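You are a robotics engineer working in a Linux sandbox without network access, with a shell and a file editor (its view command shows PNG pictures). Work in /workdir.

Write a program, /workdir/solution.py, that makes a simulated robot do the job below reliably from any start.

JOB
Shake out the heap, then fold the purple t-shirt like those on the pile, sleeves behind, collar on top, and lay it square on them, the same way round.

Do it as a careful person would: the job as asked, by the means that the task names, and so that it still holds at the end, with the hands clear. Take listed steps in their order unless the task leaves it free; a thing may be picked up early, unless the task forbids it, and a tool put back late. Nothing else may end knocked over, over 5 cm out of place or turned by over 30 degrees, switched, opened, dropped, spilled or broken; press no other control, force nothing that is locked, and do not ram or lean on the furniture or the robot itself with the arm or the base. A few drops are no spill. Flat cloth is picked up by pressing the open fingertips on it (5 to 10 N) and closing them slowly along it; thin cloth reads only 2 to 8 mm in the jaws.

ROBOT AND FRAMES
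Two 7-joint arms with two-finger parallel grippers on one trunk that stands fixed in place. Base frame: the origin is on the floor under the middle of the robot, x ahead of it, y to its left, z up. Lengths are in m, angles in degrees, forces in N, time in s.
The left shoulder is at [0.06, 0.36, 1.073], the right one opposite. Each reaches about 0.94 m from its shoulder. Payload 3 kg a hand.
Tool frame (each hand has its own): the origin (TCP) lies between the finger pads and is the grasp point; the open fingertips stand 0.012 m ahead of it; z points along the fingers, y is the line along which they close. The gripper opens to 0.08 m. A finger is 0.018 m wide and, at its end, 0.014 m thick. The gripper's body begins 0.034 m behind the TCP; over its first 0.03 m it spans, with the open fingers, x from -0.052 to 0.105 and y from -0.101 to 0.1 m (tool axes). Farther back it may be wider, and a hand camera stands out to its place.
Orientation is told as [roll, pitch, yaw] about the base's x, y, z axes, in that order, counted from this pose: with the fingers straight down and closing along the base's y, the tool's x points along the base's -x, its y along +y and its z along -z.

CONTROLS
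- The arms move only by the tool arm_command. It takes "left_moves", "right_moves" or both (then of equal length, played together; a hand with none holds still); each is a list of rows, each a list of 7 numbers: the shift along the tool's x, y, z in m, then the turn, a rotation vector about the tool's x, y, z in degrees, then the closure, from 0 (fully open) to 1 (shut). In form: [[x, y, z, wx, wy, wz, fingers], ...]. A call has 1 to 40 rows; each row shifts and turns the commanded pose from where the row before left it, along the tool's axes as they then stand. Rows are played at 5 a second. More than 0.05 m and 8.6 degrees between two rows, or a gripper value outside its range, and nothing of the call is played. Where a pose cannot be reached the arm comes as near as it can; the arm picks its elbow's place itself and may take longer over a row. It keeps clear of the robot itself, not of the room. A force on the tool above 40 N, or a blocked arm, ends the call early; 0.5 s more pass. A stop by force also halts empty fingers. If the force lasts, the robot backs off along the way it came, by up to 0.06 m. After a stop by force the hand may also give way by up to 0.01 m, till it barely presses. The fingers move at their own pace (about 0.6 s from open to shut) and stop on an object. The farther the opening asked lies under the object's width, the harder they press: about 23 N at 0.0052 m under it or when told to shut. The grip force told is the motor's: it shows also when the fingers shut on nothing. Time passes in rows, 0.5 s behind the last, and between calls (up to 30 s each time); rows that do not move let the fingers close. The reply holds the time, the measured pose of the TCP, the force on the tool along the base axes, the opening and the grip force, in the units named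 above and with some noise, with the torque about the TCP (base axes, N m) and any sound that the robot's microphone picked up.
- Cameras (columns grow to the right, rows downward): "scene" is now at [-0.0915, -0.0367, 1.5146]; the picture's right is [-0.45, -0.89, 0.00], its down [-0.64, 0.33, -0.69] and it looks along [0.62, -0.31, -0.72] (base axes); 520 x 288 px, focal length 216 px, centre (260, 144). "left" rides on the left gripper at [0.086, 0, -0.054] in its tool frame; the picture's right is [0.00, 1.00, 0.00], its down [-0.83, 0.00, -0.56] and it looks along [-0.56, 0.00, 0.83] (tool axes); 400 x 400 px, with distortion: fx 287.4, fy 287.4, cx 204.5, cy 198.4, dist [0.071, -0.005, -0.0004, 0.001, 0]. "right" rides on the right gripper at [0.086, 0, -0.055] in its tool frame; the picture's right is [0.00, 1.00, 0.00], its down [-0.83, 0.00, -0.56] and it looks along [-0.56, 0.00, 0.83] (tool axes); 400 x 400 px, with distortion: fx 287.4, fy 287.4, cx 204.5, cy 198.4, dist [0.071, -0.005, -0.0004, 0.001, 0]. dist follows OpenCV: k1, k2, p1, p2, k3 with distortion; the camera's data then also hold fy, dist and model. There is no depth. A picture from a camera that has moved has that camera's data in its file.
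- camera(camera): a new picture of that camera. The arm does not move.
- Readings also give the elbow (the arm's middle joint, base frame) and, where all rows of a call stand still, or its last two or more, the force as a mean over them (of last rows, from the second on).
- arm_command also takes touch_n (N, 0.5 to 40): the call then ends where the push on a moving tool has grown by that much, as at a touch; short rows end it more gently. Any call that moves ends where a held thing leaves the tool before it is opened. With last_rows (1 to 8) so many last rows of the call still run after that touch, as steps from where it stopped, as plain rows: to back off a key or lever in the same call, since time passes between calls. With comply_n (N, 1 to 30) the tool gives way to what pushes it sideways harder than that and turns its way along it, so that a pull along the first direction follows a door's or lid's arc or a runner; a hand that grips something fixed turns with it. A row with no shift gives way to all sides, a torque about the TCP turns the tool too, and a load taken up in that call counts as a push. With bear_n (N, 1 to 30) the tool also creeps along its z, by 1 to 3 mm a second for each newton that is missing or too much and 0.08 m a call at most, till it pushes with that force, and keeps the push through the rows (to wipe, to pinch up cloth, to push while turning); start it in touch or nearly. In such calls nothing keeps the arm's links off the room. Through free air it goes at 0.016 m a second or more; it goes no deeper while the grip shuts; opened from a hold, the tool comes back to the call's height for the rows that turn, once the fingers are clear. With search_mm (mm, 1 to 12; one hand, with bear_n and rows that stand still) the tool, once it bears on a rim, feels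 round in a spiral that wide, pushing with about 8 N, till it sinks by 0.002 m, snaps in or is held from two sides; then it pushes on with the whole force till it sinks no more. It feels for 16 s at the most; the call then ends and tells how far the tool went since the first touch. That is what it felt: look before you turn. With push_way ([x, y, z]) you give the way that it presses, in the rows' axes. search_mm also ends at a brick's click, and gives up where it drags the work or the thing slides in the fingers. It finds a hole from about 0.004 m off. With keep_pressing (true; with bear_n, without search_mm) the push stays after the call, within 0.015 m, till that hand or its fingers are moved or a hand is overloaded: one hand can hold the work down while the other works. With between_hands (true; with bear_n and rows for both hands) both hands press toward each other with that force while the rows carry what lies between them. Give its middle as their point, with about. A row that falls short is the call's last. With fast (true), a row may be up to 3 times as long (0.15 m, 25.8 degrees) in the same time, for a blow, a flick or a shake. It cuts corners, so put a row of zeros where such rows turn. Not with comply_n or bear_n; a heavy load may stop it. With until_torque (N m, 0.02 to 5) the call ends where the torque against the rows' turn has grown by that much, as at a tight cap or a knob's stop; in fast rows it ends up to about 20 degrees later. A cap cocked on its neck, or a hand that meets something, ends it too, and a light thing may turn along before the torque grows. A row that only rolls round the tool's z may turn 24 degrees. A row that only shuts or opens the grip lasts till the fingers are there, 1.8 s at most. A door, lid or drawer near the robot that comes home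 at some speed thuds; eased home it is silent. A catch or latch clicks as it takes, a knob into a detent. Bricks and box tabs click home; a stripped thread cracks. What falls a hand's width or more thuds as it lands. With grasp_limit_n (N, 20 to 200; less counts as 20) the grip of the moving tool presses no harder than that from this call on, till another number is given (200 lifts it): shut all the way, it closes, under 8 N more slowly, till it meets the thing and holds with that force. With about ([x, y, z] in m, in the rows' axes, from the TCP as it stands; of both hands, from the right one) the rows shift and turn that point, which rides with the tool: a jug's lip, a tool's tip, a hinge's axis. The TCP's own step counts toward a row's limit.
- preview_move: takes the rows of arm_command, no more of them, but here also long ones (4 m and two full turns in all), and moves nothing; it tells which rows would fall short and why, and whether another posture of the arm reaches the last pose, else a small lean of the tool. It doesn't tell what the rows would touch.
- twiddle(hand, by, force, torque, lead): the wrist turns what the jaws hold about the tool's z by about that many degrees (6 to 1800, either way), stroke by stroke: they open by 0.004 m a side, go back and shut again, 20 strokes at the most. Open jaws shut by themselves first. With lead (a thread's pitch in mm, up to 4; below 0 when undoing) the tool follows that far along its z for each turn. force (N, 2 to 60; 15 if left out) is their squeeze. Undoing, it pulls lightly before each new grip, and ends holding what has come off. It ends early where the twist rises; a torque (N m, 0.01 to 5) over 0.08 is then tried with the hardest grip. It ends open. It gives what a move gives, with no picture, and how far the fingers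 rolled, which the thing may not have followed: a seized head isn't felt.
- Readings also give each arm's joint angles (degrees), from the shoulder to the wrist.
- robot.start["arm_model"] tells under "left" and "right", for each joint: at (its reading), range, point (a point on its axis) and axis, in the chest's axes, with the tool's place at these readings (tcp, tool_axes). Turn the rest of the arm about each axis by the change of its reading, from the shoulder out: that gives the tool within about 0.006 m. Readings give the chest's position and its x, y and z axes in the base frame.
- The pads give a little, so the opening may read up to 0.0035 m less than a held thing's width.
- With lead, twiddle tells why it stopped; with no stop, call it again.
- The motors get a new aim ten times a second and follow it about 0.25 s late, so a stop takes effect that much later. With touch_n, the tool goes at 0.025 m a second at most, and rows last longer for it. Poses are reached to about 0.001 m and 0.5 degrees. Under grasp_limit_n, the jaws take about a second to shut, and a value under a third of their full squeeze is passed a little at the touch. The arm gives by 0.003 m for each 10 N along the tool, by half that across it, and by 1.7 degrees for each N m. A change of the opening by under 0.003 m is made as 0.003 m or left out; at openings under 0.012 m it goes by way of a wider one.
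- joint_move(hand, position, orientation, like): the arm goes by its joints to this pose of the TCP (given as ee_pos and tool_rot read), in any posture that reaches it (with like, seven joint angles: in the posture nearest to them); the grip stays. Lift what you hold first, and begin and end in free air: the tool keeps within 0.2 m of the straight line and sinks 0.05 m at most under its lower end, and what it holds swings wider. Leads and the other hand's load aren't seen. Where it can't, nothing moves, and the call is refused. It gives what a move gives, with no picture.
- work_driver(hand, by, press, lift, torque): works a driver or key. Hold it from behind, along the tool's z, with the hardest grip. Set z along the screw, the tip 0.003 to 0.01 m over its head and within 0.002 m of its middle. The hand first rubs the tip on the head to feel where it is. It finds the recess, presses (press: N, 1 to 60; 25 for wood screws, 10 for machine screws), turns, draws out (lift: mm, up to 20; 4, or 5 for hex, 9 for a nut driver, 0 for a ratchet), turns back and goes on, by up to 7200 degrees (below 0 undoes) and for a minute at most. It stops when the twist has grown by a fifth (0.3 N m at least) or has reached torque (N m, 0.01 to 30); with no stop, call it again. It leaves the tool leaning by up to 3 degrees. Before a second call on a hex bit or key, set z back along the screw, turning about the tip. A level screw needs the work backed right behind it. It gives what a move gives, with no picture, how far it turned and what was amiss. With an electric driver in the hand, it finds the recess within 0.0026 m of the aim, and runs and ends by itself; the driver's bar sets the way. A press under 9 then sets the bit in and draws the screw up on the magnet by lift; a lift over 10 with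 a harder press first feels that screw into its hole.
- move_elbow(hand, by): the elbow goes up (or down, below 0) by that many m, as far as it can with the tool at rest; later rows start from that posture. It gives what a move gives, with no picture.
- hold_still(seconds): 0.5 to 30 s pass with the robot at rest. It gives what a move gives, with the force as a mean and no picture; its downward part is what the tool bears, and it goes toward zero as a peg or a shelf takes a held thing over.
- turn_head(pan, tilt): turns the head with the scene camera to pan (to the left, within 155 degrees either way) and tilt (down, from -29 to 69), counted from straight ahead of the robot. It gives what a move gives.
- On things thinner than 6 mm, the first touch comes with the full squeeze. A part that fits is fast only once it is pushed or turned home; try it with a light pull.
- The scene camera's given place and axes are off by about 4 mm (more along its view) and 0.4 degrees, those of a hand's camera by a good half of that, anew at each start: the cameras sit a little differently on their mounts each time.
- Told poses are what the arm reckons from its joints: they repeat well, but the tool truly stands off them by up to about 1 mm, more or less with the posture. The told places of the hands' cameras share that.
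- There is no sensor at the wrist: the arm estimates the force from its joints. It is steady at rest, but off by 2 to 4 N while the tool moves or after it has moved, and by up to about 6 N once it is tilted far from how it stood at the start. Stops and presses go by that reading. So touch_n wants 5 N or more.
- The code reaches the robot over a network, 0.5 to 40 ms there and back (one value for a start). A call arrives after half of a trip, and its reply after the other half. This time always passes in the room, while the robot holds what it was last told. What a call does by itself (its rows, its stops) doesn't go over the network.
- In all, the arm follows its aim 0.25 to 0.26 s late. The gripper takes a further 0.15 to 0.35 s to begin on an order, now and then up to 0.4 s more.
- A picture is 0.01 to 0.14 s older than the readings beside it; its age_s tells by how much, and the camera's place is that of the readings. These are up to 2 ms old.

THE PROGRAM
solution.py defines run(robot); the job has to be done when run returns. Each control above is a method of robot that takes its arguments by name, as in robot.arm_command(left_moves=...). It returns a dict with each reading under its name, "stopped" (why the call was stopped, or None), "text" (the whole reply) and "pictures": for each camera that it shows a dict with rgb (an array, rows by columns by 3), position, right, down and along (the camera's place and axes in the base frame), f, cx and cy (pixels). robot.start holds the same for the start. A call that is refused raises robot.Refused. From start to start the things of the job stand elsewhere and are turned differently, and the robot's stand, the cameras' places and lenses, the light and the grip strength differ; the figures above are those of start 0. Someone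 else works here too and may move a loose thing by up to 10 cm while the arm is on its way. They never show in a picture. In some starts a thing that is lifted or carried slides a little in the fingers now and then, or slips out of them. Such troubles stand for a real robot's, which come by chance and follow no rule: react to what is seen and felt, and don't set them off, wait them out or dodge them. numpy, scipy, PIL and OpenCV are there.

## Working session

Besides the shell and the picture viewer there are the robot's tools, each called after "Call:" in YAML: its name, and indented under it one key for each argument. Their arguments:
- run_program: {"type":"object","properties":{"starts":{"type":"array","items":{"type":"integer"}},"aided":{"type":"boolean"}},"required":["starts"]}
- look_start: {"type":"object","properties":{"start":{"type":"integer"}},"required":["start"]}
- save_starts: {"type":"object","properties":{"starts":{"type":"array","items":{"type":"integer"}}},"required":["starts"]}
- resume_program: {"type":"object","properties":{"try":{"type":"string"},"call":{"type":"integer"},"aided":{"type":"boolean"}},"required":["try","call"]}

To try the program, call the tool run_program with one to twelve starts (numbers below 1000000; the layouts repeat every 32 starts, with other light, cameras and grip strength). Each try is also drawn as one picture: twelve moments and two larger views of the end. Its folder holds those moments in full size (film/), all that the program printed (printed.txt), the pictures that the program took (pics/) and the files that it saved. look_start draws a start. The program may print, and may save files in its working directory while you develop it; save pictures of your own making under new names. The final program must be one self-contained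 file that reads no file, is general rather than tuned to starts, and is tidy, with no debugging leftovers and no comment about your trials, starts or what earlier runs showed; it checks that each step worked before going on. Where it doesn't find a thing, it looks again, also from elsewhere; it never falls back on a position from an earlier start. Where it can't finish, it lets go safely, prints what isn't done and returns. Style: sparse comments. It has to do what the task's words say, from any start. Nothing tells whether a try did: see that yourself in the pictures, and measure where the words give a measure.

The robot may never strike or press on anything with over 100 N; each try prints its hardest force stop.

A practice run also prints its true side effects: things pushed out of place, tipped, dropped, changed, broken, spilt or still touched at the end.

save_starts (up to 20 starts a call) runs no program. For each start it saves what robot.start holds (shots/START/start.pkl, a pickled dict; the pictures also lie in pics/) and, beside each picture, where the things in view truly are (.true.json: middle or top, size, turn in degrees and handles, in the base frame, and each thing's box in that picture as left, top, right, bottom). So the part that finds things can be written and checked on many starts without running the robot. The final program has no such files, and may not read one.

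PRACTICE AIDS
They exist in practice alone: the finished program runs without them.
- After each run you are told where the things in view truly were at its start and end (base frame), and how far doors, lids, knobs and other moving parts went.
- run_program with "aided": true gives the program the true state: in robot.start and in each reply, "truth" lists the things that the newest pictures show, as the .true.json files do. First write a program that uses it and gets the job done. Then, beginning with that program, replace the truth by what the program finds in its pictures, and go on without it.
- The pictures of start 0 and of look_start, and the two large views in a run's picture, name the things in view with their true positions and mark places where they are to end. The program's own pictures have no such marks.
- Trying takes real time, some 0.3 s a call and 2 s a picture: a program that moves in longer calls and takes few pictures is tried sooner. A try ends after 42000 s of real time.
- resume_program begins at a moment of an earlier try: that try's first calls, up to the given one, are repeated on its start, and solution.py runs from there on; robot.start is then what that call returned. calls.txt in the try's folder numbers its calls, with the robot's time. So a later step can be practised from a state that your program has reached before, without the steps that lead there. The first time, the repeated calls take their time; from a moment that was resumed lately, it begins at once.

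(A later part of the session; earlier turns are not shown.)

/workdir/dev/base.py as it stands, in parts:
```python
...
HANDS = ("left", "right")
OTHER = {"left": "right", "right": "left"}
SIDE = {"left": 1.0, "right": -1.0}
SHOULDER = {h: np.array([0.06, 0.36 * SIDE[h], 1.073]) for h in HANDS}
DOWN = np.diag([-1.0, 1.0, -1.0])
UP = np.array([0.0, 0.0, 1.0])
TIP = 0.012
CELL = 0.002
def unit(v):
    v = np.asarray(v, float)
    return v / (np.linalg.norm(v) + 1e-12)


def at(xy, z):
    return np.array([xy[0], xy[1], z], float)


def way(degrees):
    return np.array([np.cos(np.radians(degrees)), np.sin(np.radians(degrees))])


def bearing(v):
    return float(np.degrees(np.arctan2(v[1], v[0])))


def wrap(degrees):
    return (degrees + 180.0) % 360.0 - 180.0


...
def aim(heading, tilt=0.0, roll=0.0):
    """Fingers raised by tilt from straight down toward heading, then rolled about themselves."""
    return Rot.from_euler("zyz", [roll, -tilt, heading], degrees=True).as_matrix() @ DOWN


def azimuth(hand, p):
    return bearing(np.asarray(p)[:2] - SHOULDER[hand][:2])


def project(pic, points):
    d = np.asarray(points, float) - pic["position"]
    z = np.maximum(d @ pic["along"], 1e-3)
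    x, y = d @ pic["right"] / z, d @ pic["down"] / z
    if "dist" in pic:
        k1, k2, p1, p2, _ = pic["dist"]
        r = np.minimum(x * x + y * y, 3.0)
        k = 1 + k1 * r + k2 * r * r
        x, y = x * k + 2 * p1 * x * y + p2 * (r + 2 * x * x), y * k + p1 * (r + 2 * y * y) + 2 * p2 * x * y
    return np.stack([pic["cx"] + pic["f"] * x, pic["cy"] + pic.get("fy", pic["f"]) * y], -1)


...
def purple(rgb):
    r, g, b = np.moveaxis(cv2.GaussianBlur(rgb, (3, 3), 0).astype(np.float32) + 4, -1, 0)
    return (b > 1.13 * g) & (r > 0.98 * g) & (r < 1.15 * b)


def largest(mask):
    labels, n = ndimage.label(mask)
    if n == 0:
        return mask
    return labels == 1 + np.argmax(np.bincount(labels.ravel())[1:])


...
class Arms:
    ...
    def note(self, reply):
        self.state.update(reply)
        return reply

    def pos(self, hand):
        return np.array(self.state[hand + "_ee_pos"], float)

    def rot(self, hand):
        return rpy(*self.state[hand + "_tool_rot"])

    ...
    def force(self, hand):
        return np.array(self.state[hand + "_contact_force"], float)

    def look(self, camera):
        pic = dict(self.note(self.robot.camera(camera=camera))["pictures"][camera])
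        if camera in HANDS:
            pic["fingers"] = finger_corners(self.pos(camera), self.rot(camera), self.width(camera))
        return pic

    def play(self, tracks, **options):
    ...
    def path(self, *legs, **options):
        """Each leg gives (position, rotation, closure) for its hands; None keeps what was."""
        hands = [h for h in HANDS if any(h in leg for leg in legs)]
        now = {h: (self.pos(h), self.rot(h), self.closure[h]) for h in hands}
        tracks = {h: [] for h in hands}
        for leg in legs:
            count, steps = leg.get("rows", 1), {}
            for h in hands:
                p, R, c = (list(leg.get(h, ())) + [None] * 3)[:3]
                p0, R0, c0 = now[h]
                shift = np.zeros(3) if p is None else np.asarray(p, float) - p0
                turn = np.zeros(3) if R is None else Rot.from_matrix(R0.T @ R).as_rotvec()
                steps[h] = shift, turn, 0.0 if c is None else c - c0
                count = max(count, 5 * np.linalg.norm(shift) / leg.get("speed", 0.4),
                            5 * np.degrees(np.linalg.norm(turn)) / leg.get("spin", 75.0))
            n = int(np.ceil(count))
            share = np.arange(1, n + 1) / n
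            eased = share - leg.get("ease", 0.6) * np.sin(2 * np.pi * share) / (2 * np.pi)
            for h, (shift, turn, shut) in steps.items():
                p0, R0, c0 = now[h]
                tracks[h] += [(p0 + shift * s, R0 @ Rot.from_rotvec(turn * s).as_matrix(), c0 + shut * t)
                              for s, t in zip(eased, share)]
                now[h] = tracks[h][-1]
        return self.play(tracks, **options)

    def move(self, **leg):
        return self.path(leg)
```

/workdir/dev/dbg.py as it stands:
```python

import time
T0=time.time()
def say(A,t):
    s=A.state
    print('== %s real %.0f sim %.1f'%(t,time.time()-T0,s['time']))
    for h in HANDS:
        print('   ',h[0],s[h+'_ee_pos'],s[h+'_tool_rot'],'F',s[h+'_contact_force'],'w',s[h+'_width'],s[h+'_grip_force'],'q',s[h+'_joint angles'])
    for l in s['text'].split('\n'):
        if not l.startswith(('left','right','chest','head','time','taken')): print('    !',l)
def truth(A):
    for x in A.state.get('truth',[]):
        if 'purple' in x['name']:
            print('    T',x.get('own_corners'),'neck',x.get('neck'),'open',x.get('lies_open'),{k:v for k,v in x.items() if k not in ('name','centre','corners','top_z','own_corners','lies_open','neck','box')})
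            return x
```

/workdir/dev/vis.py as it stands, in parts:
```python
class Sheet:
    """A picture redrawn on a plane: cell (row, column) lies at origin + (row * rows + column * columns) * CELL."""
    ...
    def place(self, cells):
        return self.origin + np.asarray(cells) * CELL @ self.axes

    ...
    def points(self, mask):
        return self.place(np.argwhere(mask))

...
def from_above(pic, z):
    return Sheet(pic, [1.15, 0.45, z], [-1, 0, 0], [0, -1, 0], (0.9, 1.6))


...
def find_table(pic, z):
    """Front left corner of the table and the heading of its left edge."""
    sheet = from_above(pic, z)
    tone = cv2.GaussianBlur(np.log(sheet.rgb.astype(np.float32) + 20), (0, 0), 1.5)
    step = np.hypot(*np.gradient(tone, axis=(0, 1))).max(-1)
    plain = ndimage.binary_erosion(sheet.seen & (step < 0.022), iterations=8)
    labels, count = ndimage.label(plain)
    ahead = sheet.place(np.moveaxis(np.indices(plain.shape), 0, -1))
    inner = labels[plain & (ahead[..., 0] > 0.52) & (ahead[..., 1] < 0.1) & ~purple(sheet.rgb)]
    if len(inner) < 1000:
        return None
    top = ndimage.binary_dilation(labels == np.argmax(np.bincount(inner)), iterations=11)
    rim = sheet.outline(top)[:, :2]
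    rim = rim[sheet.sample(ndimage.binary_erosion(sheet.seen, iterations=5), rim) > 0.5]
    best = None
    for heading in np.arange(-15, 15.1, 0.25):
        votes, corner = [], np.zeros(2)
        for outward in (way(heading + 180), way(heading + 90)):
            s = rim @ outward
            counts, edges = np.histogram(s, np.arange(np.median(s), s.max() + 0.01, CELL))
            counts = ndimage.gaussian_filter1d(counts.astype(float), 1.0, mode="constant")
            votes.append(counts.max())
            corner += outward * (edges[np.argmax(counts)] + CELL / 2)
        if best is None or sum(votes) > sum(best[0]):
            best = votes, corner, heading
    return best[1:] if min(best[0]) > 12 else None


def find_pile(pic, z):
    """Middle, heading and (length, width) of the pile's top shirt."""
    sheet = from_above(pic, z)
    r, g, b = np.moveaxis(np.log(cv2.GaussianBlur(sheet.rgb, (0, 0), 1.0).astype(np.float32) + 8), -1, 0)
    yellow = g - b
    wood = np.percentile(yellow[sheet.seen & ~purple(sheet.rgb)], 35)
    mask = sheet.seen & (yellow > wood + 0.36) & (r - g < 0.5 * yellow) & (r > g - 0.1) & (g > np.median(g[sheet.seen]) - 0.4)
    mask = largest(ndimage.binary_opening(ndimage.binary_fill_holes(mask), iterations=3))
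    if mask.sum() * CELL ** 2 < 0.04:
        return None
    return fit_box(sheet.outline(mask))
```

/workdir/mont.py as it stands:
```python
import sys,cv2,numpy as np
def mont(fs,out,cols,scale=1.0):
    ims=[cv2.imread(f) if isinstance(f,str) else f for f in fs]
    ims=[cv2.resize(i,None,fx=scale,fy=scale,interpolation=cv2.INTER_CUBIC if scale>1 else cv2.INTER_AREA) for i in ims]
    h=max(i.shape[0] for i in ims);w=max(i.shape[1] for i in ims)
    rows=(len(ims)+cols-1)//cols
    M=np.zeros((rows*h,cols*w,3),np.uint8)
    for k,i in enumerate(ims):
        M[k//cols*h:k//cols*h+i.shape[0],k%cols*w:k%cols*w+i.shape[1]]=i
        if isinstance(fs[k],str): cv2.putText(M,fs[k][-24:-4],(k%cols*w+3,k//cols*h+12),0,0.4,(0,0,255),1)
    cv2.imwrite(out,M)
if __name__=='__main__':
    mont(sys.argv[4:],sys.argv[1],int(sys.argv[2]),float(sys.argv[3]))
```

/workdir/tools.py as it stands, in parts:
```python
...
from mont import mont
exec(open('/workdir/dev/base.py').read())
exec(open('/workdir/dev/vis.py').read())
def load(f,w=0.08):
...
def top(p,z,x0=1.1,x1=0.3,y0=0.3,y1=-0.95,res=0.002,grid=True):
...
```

View /tmp/m.png

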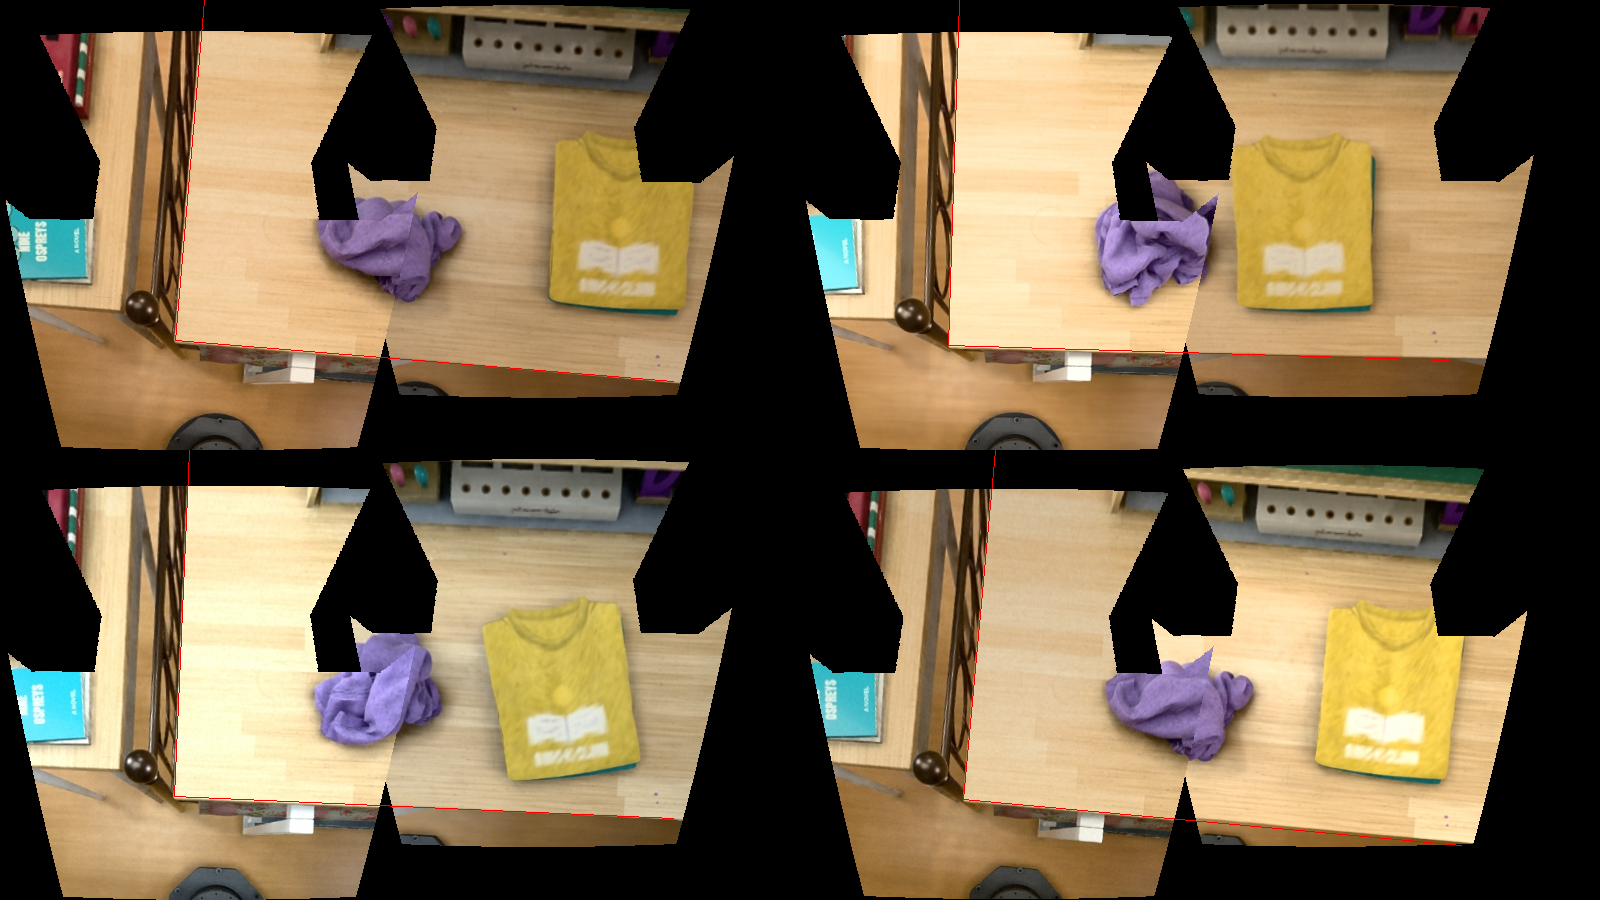

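```bash
cd /workdir; python3 - <<'E'
s=open('/workdir/dev/vis.py').read()
a=s.index("    top = ndimage.binary_dilation(labels"); b=s.index("def find_pile")
s=s[:a]+'''    top = labels == np.argmax(np.bincount(inner))
    border = top & ~ndimage.binary_erosion(top) & ndimage.binary_erosion(sheet.seen, iterations=14)
    normals = np.stack(np.gradient(ndimage.gaussian_filter(top.astype(np.float32), 3)), -1)[border]
    rim = sheet.points(border)[:, :2]
    best = None
    for heading in np.arange(-15, 15.1, 0.25):
        votes, corner = [], np.zeros(2)
        for outward in (way(heading + 180), way(heading + 90)):
            facing = normals @ outward > 0.9 * np.linalg.norm(normals, axis=1)
            counts, edges = np.histogram(rim[facing] @ outward, np.arange(-1, 1, CELL))
            counts = ndimage.gaussian_filter1d(counts.astype(float), 1.0)
            votes.append(counts.max())
            corner += outward * (edges[np.argmax(counts)] + 11.5 * CELL)
        if best is None or sum(votes) > sum(best[0]):
            best = votes, corner, heading
    return best[1:] if min(best[0]) > 10 else None


'''+s[b:]
open('/workdir/dev/vis.py','w').write(s)
E
python3 -c "
from tools import *
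for s in range(12):
    t=json.load(open(f'shots/{s}/pics/000_scene.true.json'))['things']
    zt=min(c[2] for c in t[0]['own_corners'])
    c,h=find_table(load(f'runs/007_start{s}/pics/002_left'),zt)
    T=np.array([way(h),way(h+90)])
    print(s,c.round(3),h,'heap',(T@(t[0]['centre'][:2]-c)).round(3))
p=load('runs/007_start0/pics/002_left');q=load('runs/007_start0/pics/007_scene')
mont([top(x,z,1.1,0.4,0.3,0.0,0.0015) for z in (0.744,0.70,0.66) for x in (p,q)],'/tmp/m.png',6,1)
"
```

```text
0 [0.469 0.101] -4.75 heap [ 0.223 -0.406]
1 [0.457 0.151] -1.5 heap [ 0.226 -0.395]
2 [0.456 0.101] -2.5 heap [ 0.235 -0.404]
3 [0.451 0.122] -5.0 heap [ 0.223 -0.409]
4 [0.448 0.145] 2.25 heap [ 0.226 -0.398]
5 [0.447 0.142] -2.25 heap [ 0.229 -0.402]
6 [0.432 0.125] -3.0 heap [ 0.224 -0.395]
7 [0.724 0.177] 2.5 heap [-0.086 -0.404]
8 [0.426 0.144] 2.0 heap [ 0.227 -0.393]
9 [0.768 0.113] -3.75 heap [-0.078 -0.398]
10 [0.457 0.119] -1.75 heap [ 0.231 -0.394]
11 [0.452 0.163] -0.25 heap [ 0.237 -0.404]
```

View /tmp/m.png

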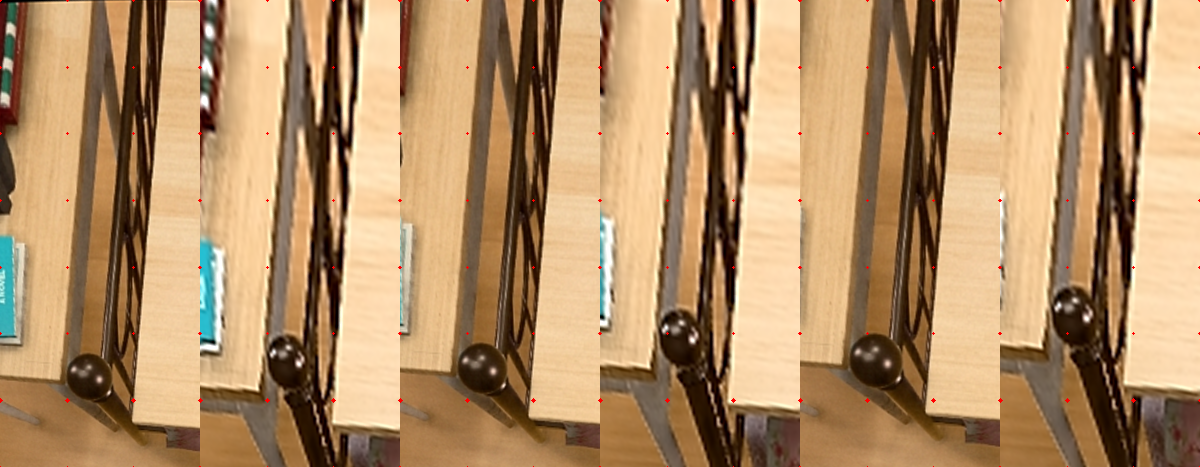

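```bash
cd /workdir; python3 -c "
from tools import *
ims=[]
for s in (7,9,4):
    pic=load(f'runs/007_start{s}/pics/002_left')
    sheet = from_above(pic, .74)
    tone = cv2.GaussianBlur(np.log(sheet.rgb.astype(np.float32) + 20), (0, 0), 1.5)
    step = np.hypot(*np.gradient(tone, axis=(0, 1))).max(-1)
    ims+=[sheet.rgb[:,:400,::-1],cv2.cvtColor(np.clip(step[:,:400]*5000,0,255).astype(np.uint8),cv2.COLOR_GRAY2BGR)]
    print(pic['tcp'])
mont(ims,'/tmp/m.png',6,0.6)
"
```

```text
[0.45127621 0.03962836 1.20027385]
[0.45113285 0.04054428 1.20018218]
[0.45199084 0.04011367 1.19966763]
```

View /tmp/m.png

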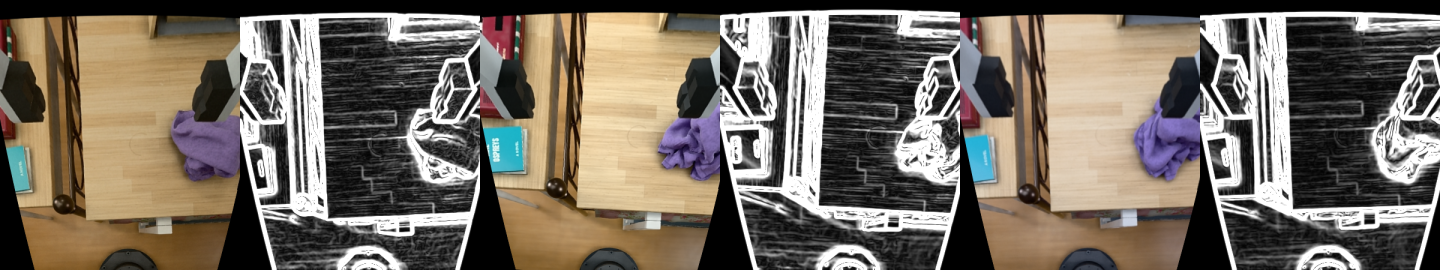

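```bash
cd /workdir; sed -i 's/step < 0.022/step < 0.036/; s/11.5 \* CELL/11 * CELL/' dev/vis.py
python3 -c "
from tools import *
for s in range(12):
    t=json.load(open(f'shots/{s}/pics/000_scene.true.json'))['things']
    zt=min(c[2] for c in t[0]['own_corners'])
    c,h=find_table(load(f'runs/007_start{s}/pics/002_left'),zt)
    T=np.array([way(h),way(h+90)])
    print(s,h,(T@(t[0]['centre'][:2]-c)).round(3),end='; ')
"
python3 - <<'E'
s=open('/workdir/dev/base.py').read()
s=s.replace('''def project(pic''','''def stretch(hand, p, R):
    """Distance from the shoulder to the wrist for this pose of the tool."""
    v = np.asarray(p) - 0.207 * R[:, 2] - SHOULDER[hand]
    along = v @ R[:, 2]
    return np.hypot(along, np.linalg.norm(v - along * R[:, 2]) - 0.088)


def lean(hand, p, R, reach=0.69):
    """R, leant outward from the shoulder as little as brings p within reach."""
    axis = at(way(azimuth(hand, p) - 90), 0)
    options = Rot.from_rotvec(np.radians(np.arange(0, 121, 3))[:, None] * axis).as_matrix() @ R
    return options[np.argmin([max(stretch(hand, p, S), reach) for S in options])]


def project(pic''',1)
s=s.replace('''            for h, (shift, turn, shut) in steps.items():
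                p0, R0, c0 = now[h]
''','''            for h, (shift, turn, shut) in steps.items():
                p0, R0, c0 = now[h]
''')
s+='''
    def grip(self, closures, **options):
        """Steps the fingers through the closures; the tool rocks a little so that no row waits for them."""
        tracks = {}
        for hand, steps in closures.items():
            p, R = self.pos(hand), self.rot(hand)
            tracks[hand] = [(p + 0.001 * R[:, 0] * ((i + 1) % 2), R, c) for i, c in enumerate(steps)]
        return self.play(tracks, **options)
'''
open('/workdir/dev/base.py','w').write(s)
E
cat > dev/e5.py <<'E'


def upright(pic, a, b):
    """The picture on the upright plane through a and b; columns run from a toward b."""
    along = unit(at(b - a, 0))
    return Sheet(pic, at((a + b) / 2 - 0.55 * along, max(a[2], b[2]) + 0.06), -UP, along, (1.0, 1.1))


def cloth(sheet, least=0.002):
    mask = ndimage.binary_opening(purple(sheet.rgb) & sheet.seen, iterations=2)
    labels, _ = ndimage.label(mask)
    sizes = np.bincount(labels.ravel()) * CELL ** 2
    return mask & (sizes[labels] > least)


class Job(Arms):
    def spot(self, depth, across, height=None):
        xy = self.corner + way(self.heading) * depth + way(self.heading - 90) * across
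        return xy if height is None else at(xy, self.table + height)

    def pose(self, hand, p, heading, tilt=0.0, closure=None):
        return p, lean(hand, p, aim(heading, tilt)), closure

    def rest(self, hand):
        return np.array([0.45, 0.36 * SIDE[hand] - 0.12, 1.05]), aim(-50 * SIDE[hand]), 0.0

    def survey(self):
        self.table = 0.745
        self.move(left=([0.45, 0.04, 1.2], aim(0, -15)), right=([0.58, -0.64, 1.2], aim(0, -15)))
        left, right = self.look("left"), self.look("right")
        self.corner, self.heading = find_table(left, self.table)
        self.move(left=(self.spot(0.08, 0.1, 0.04), aim(0)))
        self.path(dict(left=(self.spot(0.08, 0.1, -0.01),), speed=0.012, ease=0), touch_n=5)
        self.table = self.pos("left")[2] - TIP - 0.0007 + 0.0003 * self.force("left")[2]
        self.corner, self.heading = find_table(left, self.table)
        self.pile = find_pile(right, self.table + 0.036)
        print("survey", self.table, self.corner.tolist(), self.heading, self.pile)
        self.note(self.robot.turn_head(pan=-10, tilt=27))
        self.path(dict(left=(self.pos("left") + UP * 0.25,)), dict(left=self.rest("left"), right=([0.52, -0.27, 1.12], DOWN)))

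    def pinch(self, goals, force=6.0):
        """goals: hand -> (point on the surface, rotation, opening)"""
        start = {h: 1 - g[2] / 0.08 for h, g in goals.items()}
        low = {h: g[0] + UP * (TIP * -g[1][2, 2] + 0.009 * abs(g[1][2, 0])) for h, g in goals.items()}
        self.path({h: (low[h] + UP * 0.06, g[1], start[h]) for h, g in goals.items()},
                  {h: (low[h] + UP * 0.001,) for h in goals} | {"speed": 0.1})
        say(self, "down")
        self.grip({h: [*np.arange(c + 0.15, 0.8, 0.15), 1, 1, 1] for h, c in start.items()}, bear_n=force)
        say(self, "pinched")
        for h in goals: self.look(h)

    def take_heap(self):
        sheet = from_above(self.look("right"), self.table + 0.05)
        depth = ndimage.distance_transform_edt(ndimage.binary_fill_holes(largest(cloth(sheet))))
        c = sheet.place(np.unravel_index(np.argmax(depth), depth.shape))
        self.path(dict(right=(c + UP * 0.13, DOWN)), dict(right=(c - UP * 0.005,), speed=0.2))
        self.grip({"right": [0.4, 1, 1, 1]})
        say(self, "heap")

    def shake(self, hand):
        top = np.array([0.6, -0.14, self.table + 0.84])
        jolts = [{hand: (top - UP * d,), "speed": 0.6, "ease": 0} for d in (0.1, 0, 0.1, 0)]
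        self.path({hand: (at(self.pos(hand), 1.0),), OTHER[hand]: self.rest(OTHER[hand])},
                  {hand: self.pose(hand, top, azimuth(hand, top), 40)}, *jolts, dict(rows=2))
        say(self, "hang")
        p = self.pos(hand)
        sheet = upright(self.look("scene"), p + [0, 0.1, 0], p - [0, 0.1, 0]); truth(self)
        points = sheet.points(cloth(sheet))
        length = p[2] - points[abs(points[:, 1] - p[1]) < 0.25, 2].min()
        print("length", length)
        return length

    def tip(self, hand, inward):
        sheet = from_above(self.look(hand), self.table + 0.006)
        P = sheet.points(largest(cloth(sheet, 0.0005)))[:, :2]
        s = P @ way(inward)
        tip = P[s < s.min() + 0.004]
        tip = tip[np.argmin(np.linalg.norm(tip - np.median(tip, 0), axis=1))]
        into = unit(P[np.linalg.norm(P - tip, axis=1) < 0.06].mean(0) - tip)
        return at(tip + into * 0.022, self.table), aim(inward + np.clip(wrap(bearing(into) - inward), -35, 35)), 0.08

    def take_tail(self, hold, length):
        free, side = OTHER[hold], SIDE[hold]
        inward = self.heading + 90 * side
        land = self.spot(0.17, 0.27 + 0.09 * side)
        p1, p2 = at(land, self.table + length + 0.02), at(land + way(inward) * 0.29, self.table + length - 0.21)
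        view = at(land - way(inward) * 0.06, self.table + 0.22)
        self.path({hold: self.pose(hold, p1, azimuth(hold, p1), 30)},
                  {hold: self.pose(hold, p2, azimuth(hold, p2), 20), free: (view, aim(inward)), "speed": 0.3})
        say(self, "laid")
        self.look("scene"); truth(self)
        self.pinch({free: self.tip(free, inward)})

    def pair(self, middle, span, heading=None, tilt=30):
        heading = self.heading if heading is None else heading
        return {h: self.pose(h, middle + at(way(heading + 90), 0) * span / 2 * SIDE[h], heading - 70 * SIDE[h], tilt) for h in HANDS}

    def hanging(self):
        a, b = self.pos("left"), self.pos("right")
        sheet = upright(self.look("scene"), a, b)
        t = truth(self)
        P = sheet.points(largest(cloth(sheet)))
        s = (P - a) @ unit(b - a) / np.linalg.norm(b - a)
        tops = [a] + [P[k][np.argmax(P[k][:, 2])] for k in (abs(s - u) < 0.01 for u in (0.25, 0.5, 0.75)) if k.any()] + [b]
        arc = np.linalg.norm(np.diff(np.minimum(tops, [9, 9, a[2]]), axis=0), axis=1).sum()
        low = P[np.argmin(P[:, 2])]
        print("arc", arc, "span", np.linalg.norm(b - a), "sag", a[2] - np.array(tops)[:, 2], "low", low)
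        return arc, a[2] - low[2], low, t


def run(robot):
    J = Job(robot)
    J.survey()
    J.take_heap()
    J.take_tail("right", J.shake("right"))
    J.path(dict(right=(J.pos("right") + [0, 0.05, 0], None, 0.0), left=(J.pos("left") + UP * 0.06,)), dict(left=(J.pos("left") + UP * 0.2,)))
    length = J.shake("left")
    J.take_tail("left", length)
    span = length - 0.01
    J.path(dict(right=(at(J.pos("right"), 0.95),)), J.pair(J.spot(0.1, 0.3, 0.62), span), dict(rows=2)); say(J, "spread")
    arc, drop, low, t = J.hanging()
    C = np.array(t["own_corners"])
    hem = min(HANDS, key=lambda h: np.linalg.norm(C[:2] - J.pos(h), axis=1).min())
    free = OTHER[hem]
    print("hem hand", hem)
    if C[:2, 2].min() < C[2:, 2].min() - 0.03:
        free, hem = hem, hem
    J.path(J.pair(J.spot(0.08, 0.3, drop + 0.02), span), J.pair(J.spot(0.36, 0.3, max(drop - 0.27, 0.1)), span) | dict(speed=0.25))
    say(J, "laid2"); J.look("scene"); truth(J)
    p = J.pos(free)
    across = (low[:2] - J.corner) @ way(J.heading - 90)
    J.path({free: (p - UP * 0.05,)}, {free: (p - UP * 0.048, None, 0.0)}, {free: (p, ), "rows": 3}, {free: (p + [-0.05, 0.03 * SIDE[free], 0.08],)},
           {free: (J.spot(0.02, across, 0.25), aim(J.heading))})
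    J.look("scene"); truth(J)
    J.pinch({free: J.tip(free, J.heading)})
    span = 0.42
    J.path({free: (at(J.pos(free), 0.95),)}, J.pair(J.spot(0.1, 0.32, 0.8), span), dict(rows=2)); say(J, "spread2")
    span = J.hanging()[0] + 0.02
    J.path(*[J.pair(J.spot(0.1, 0.32, z), span) | dict(speed=0.6, ease=0) for z in (0.8, 0.7, 0.8)], dict(rows=4)); say(J, "spread3")
    arc, drop, low, t = J.hanging()
    span = arc + 0.01
    C = np.array(t["own_corners"])
    print("normal", np.cross(C[1] - C[0], t["neck"] - C[0]))
    if J.corner[1] > 0.124:
        J.path(J.pair(J.spot(0.36, 0.32, drop), span), J.pair(J.spot(0.42, 0.32, 0.45), span) | dict(speed=0.25), J.pair(J.spot(0.0, 0.32, 0.06), span, tilt=10) | dict(speed=0.25))
    else:
        J.path(J.pair(J.spot(-0.08, 0.32, 0.8), span), J.pair(J.spot(-0.06, 0.32, 0.3), span), J.pair(J.spot(0.15, 0.32, 0.12), span) | dict(speed=0.25), J.pair(J.spot(0.42, 0.32, 0.06), span, tilt=10) | dict(speed=0.25))
    say(J, "flat"); J.look("scene"); truth(J)
    J.path({h: (J.pos(h) + UP * 0.002, None, 0.0) for h in HANDS}, {h: (J.pos(h) + UP * 0.02,) for h in HANDS} | dict(rows=3), {h: (J.pos(h) + UP * 0.15,) for h in HANDS},
           dict(left=(J.spot(0.08, 0.12, 0.45), aim(0, -15)), right=(J.spot(0.08, 0.5, 0.45), aim(0, -15))))
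    say(J, "free"); J.look("scene"); J.look("left"); J.look("right"); truth(J)
E
cat dev/base.py dev/vis.py dev/dbg.py dev/e5.py > solution.py; python3 -c "import solution"
```

```text
0 -5.0 [ 0.224 -0.406]; 1 -1.75 [ 0.226 -0.395]; 2 -2.75 [ 0.235 -0.404]; 3 -5.25 [ 0.225 -0.409]; 4 2.0 [ 0.226 -0.398]; 5 -2.5 [ 0.229 -0.402]; 6 -2.75 [ 0.222 -0.395]; 7 2.75 [ 0.218 -0.404]; 8 2.25 [ 0.225 -0.393]; 9 -3.25 [ 0.225 -0.395]; 10 -2.0 [ 0.231 -0.394]; 11 -0.25 [ 0.238 -0.403]; 
```

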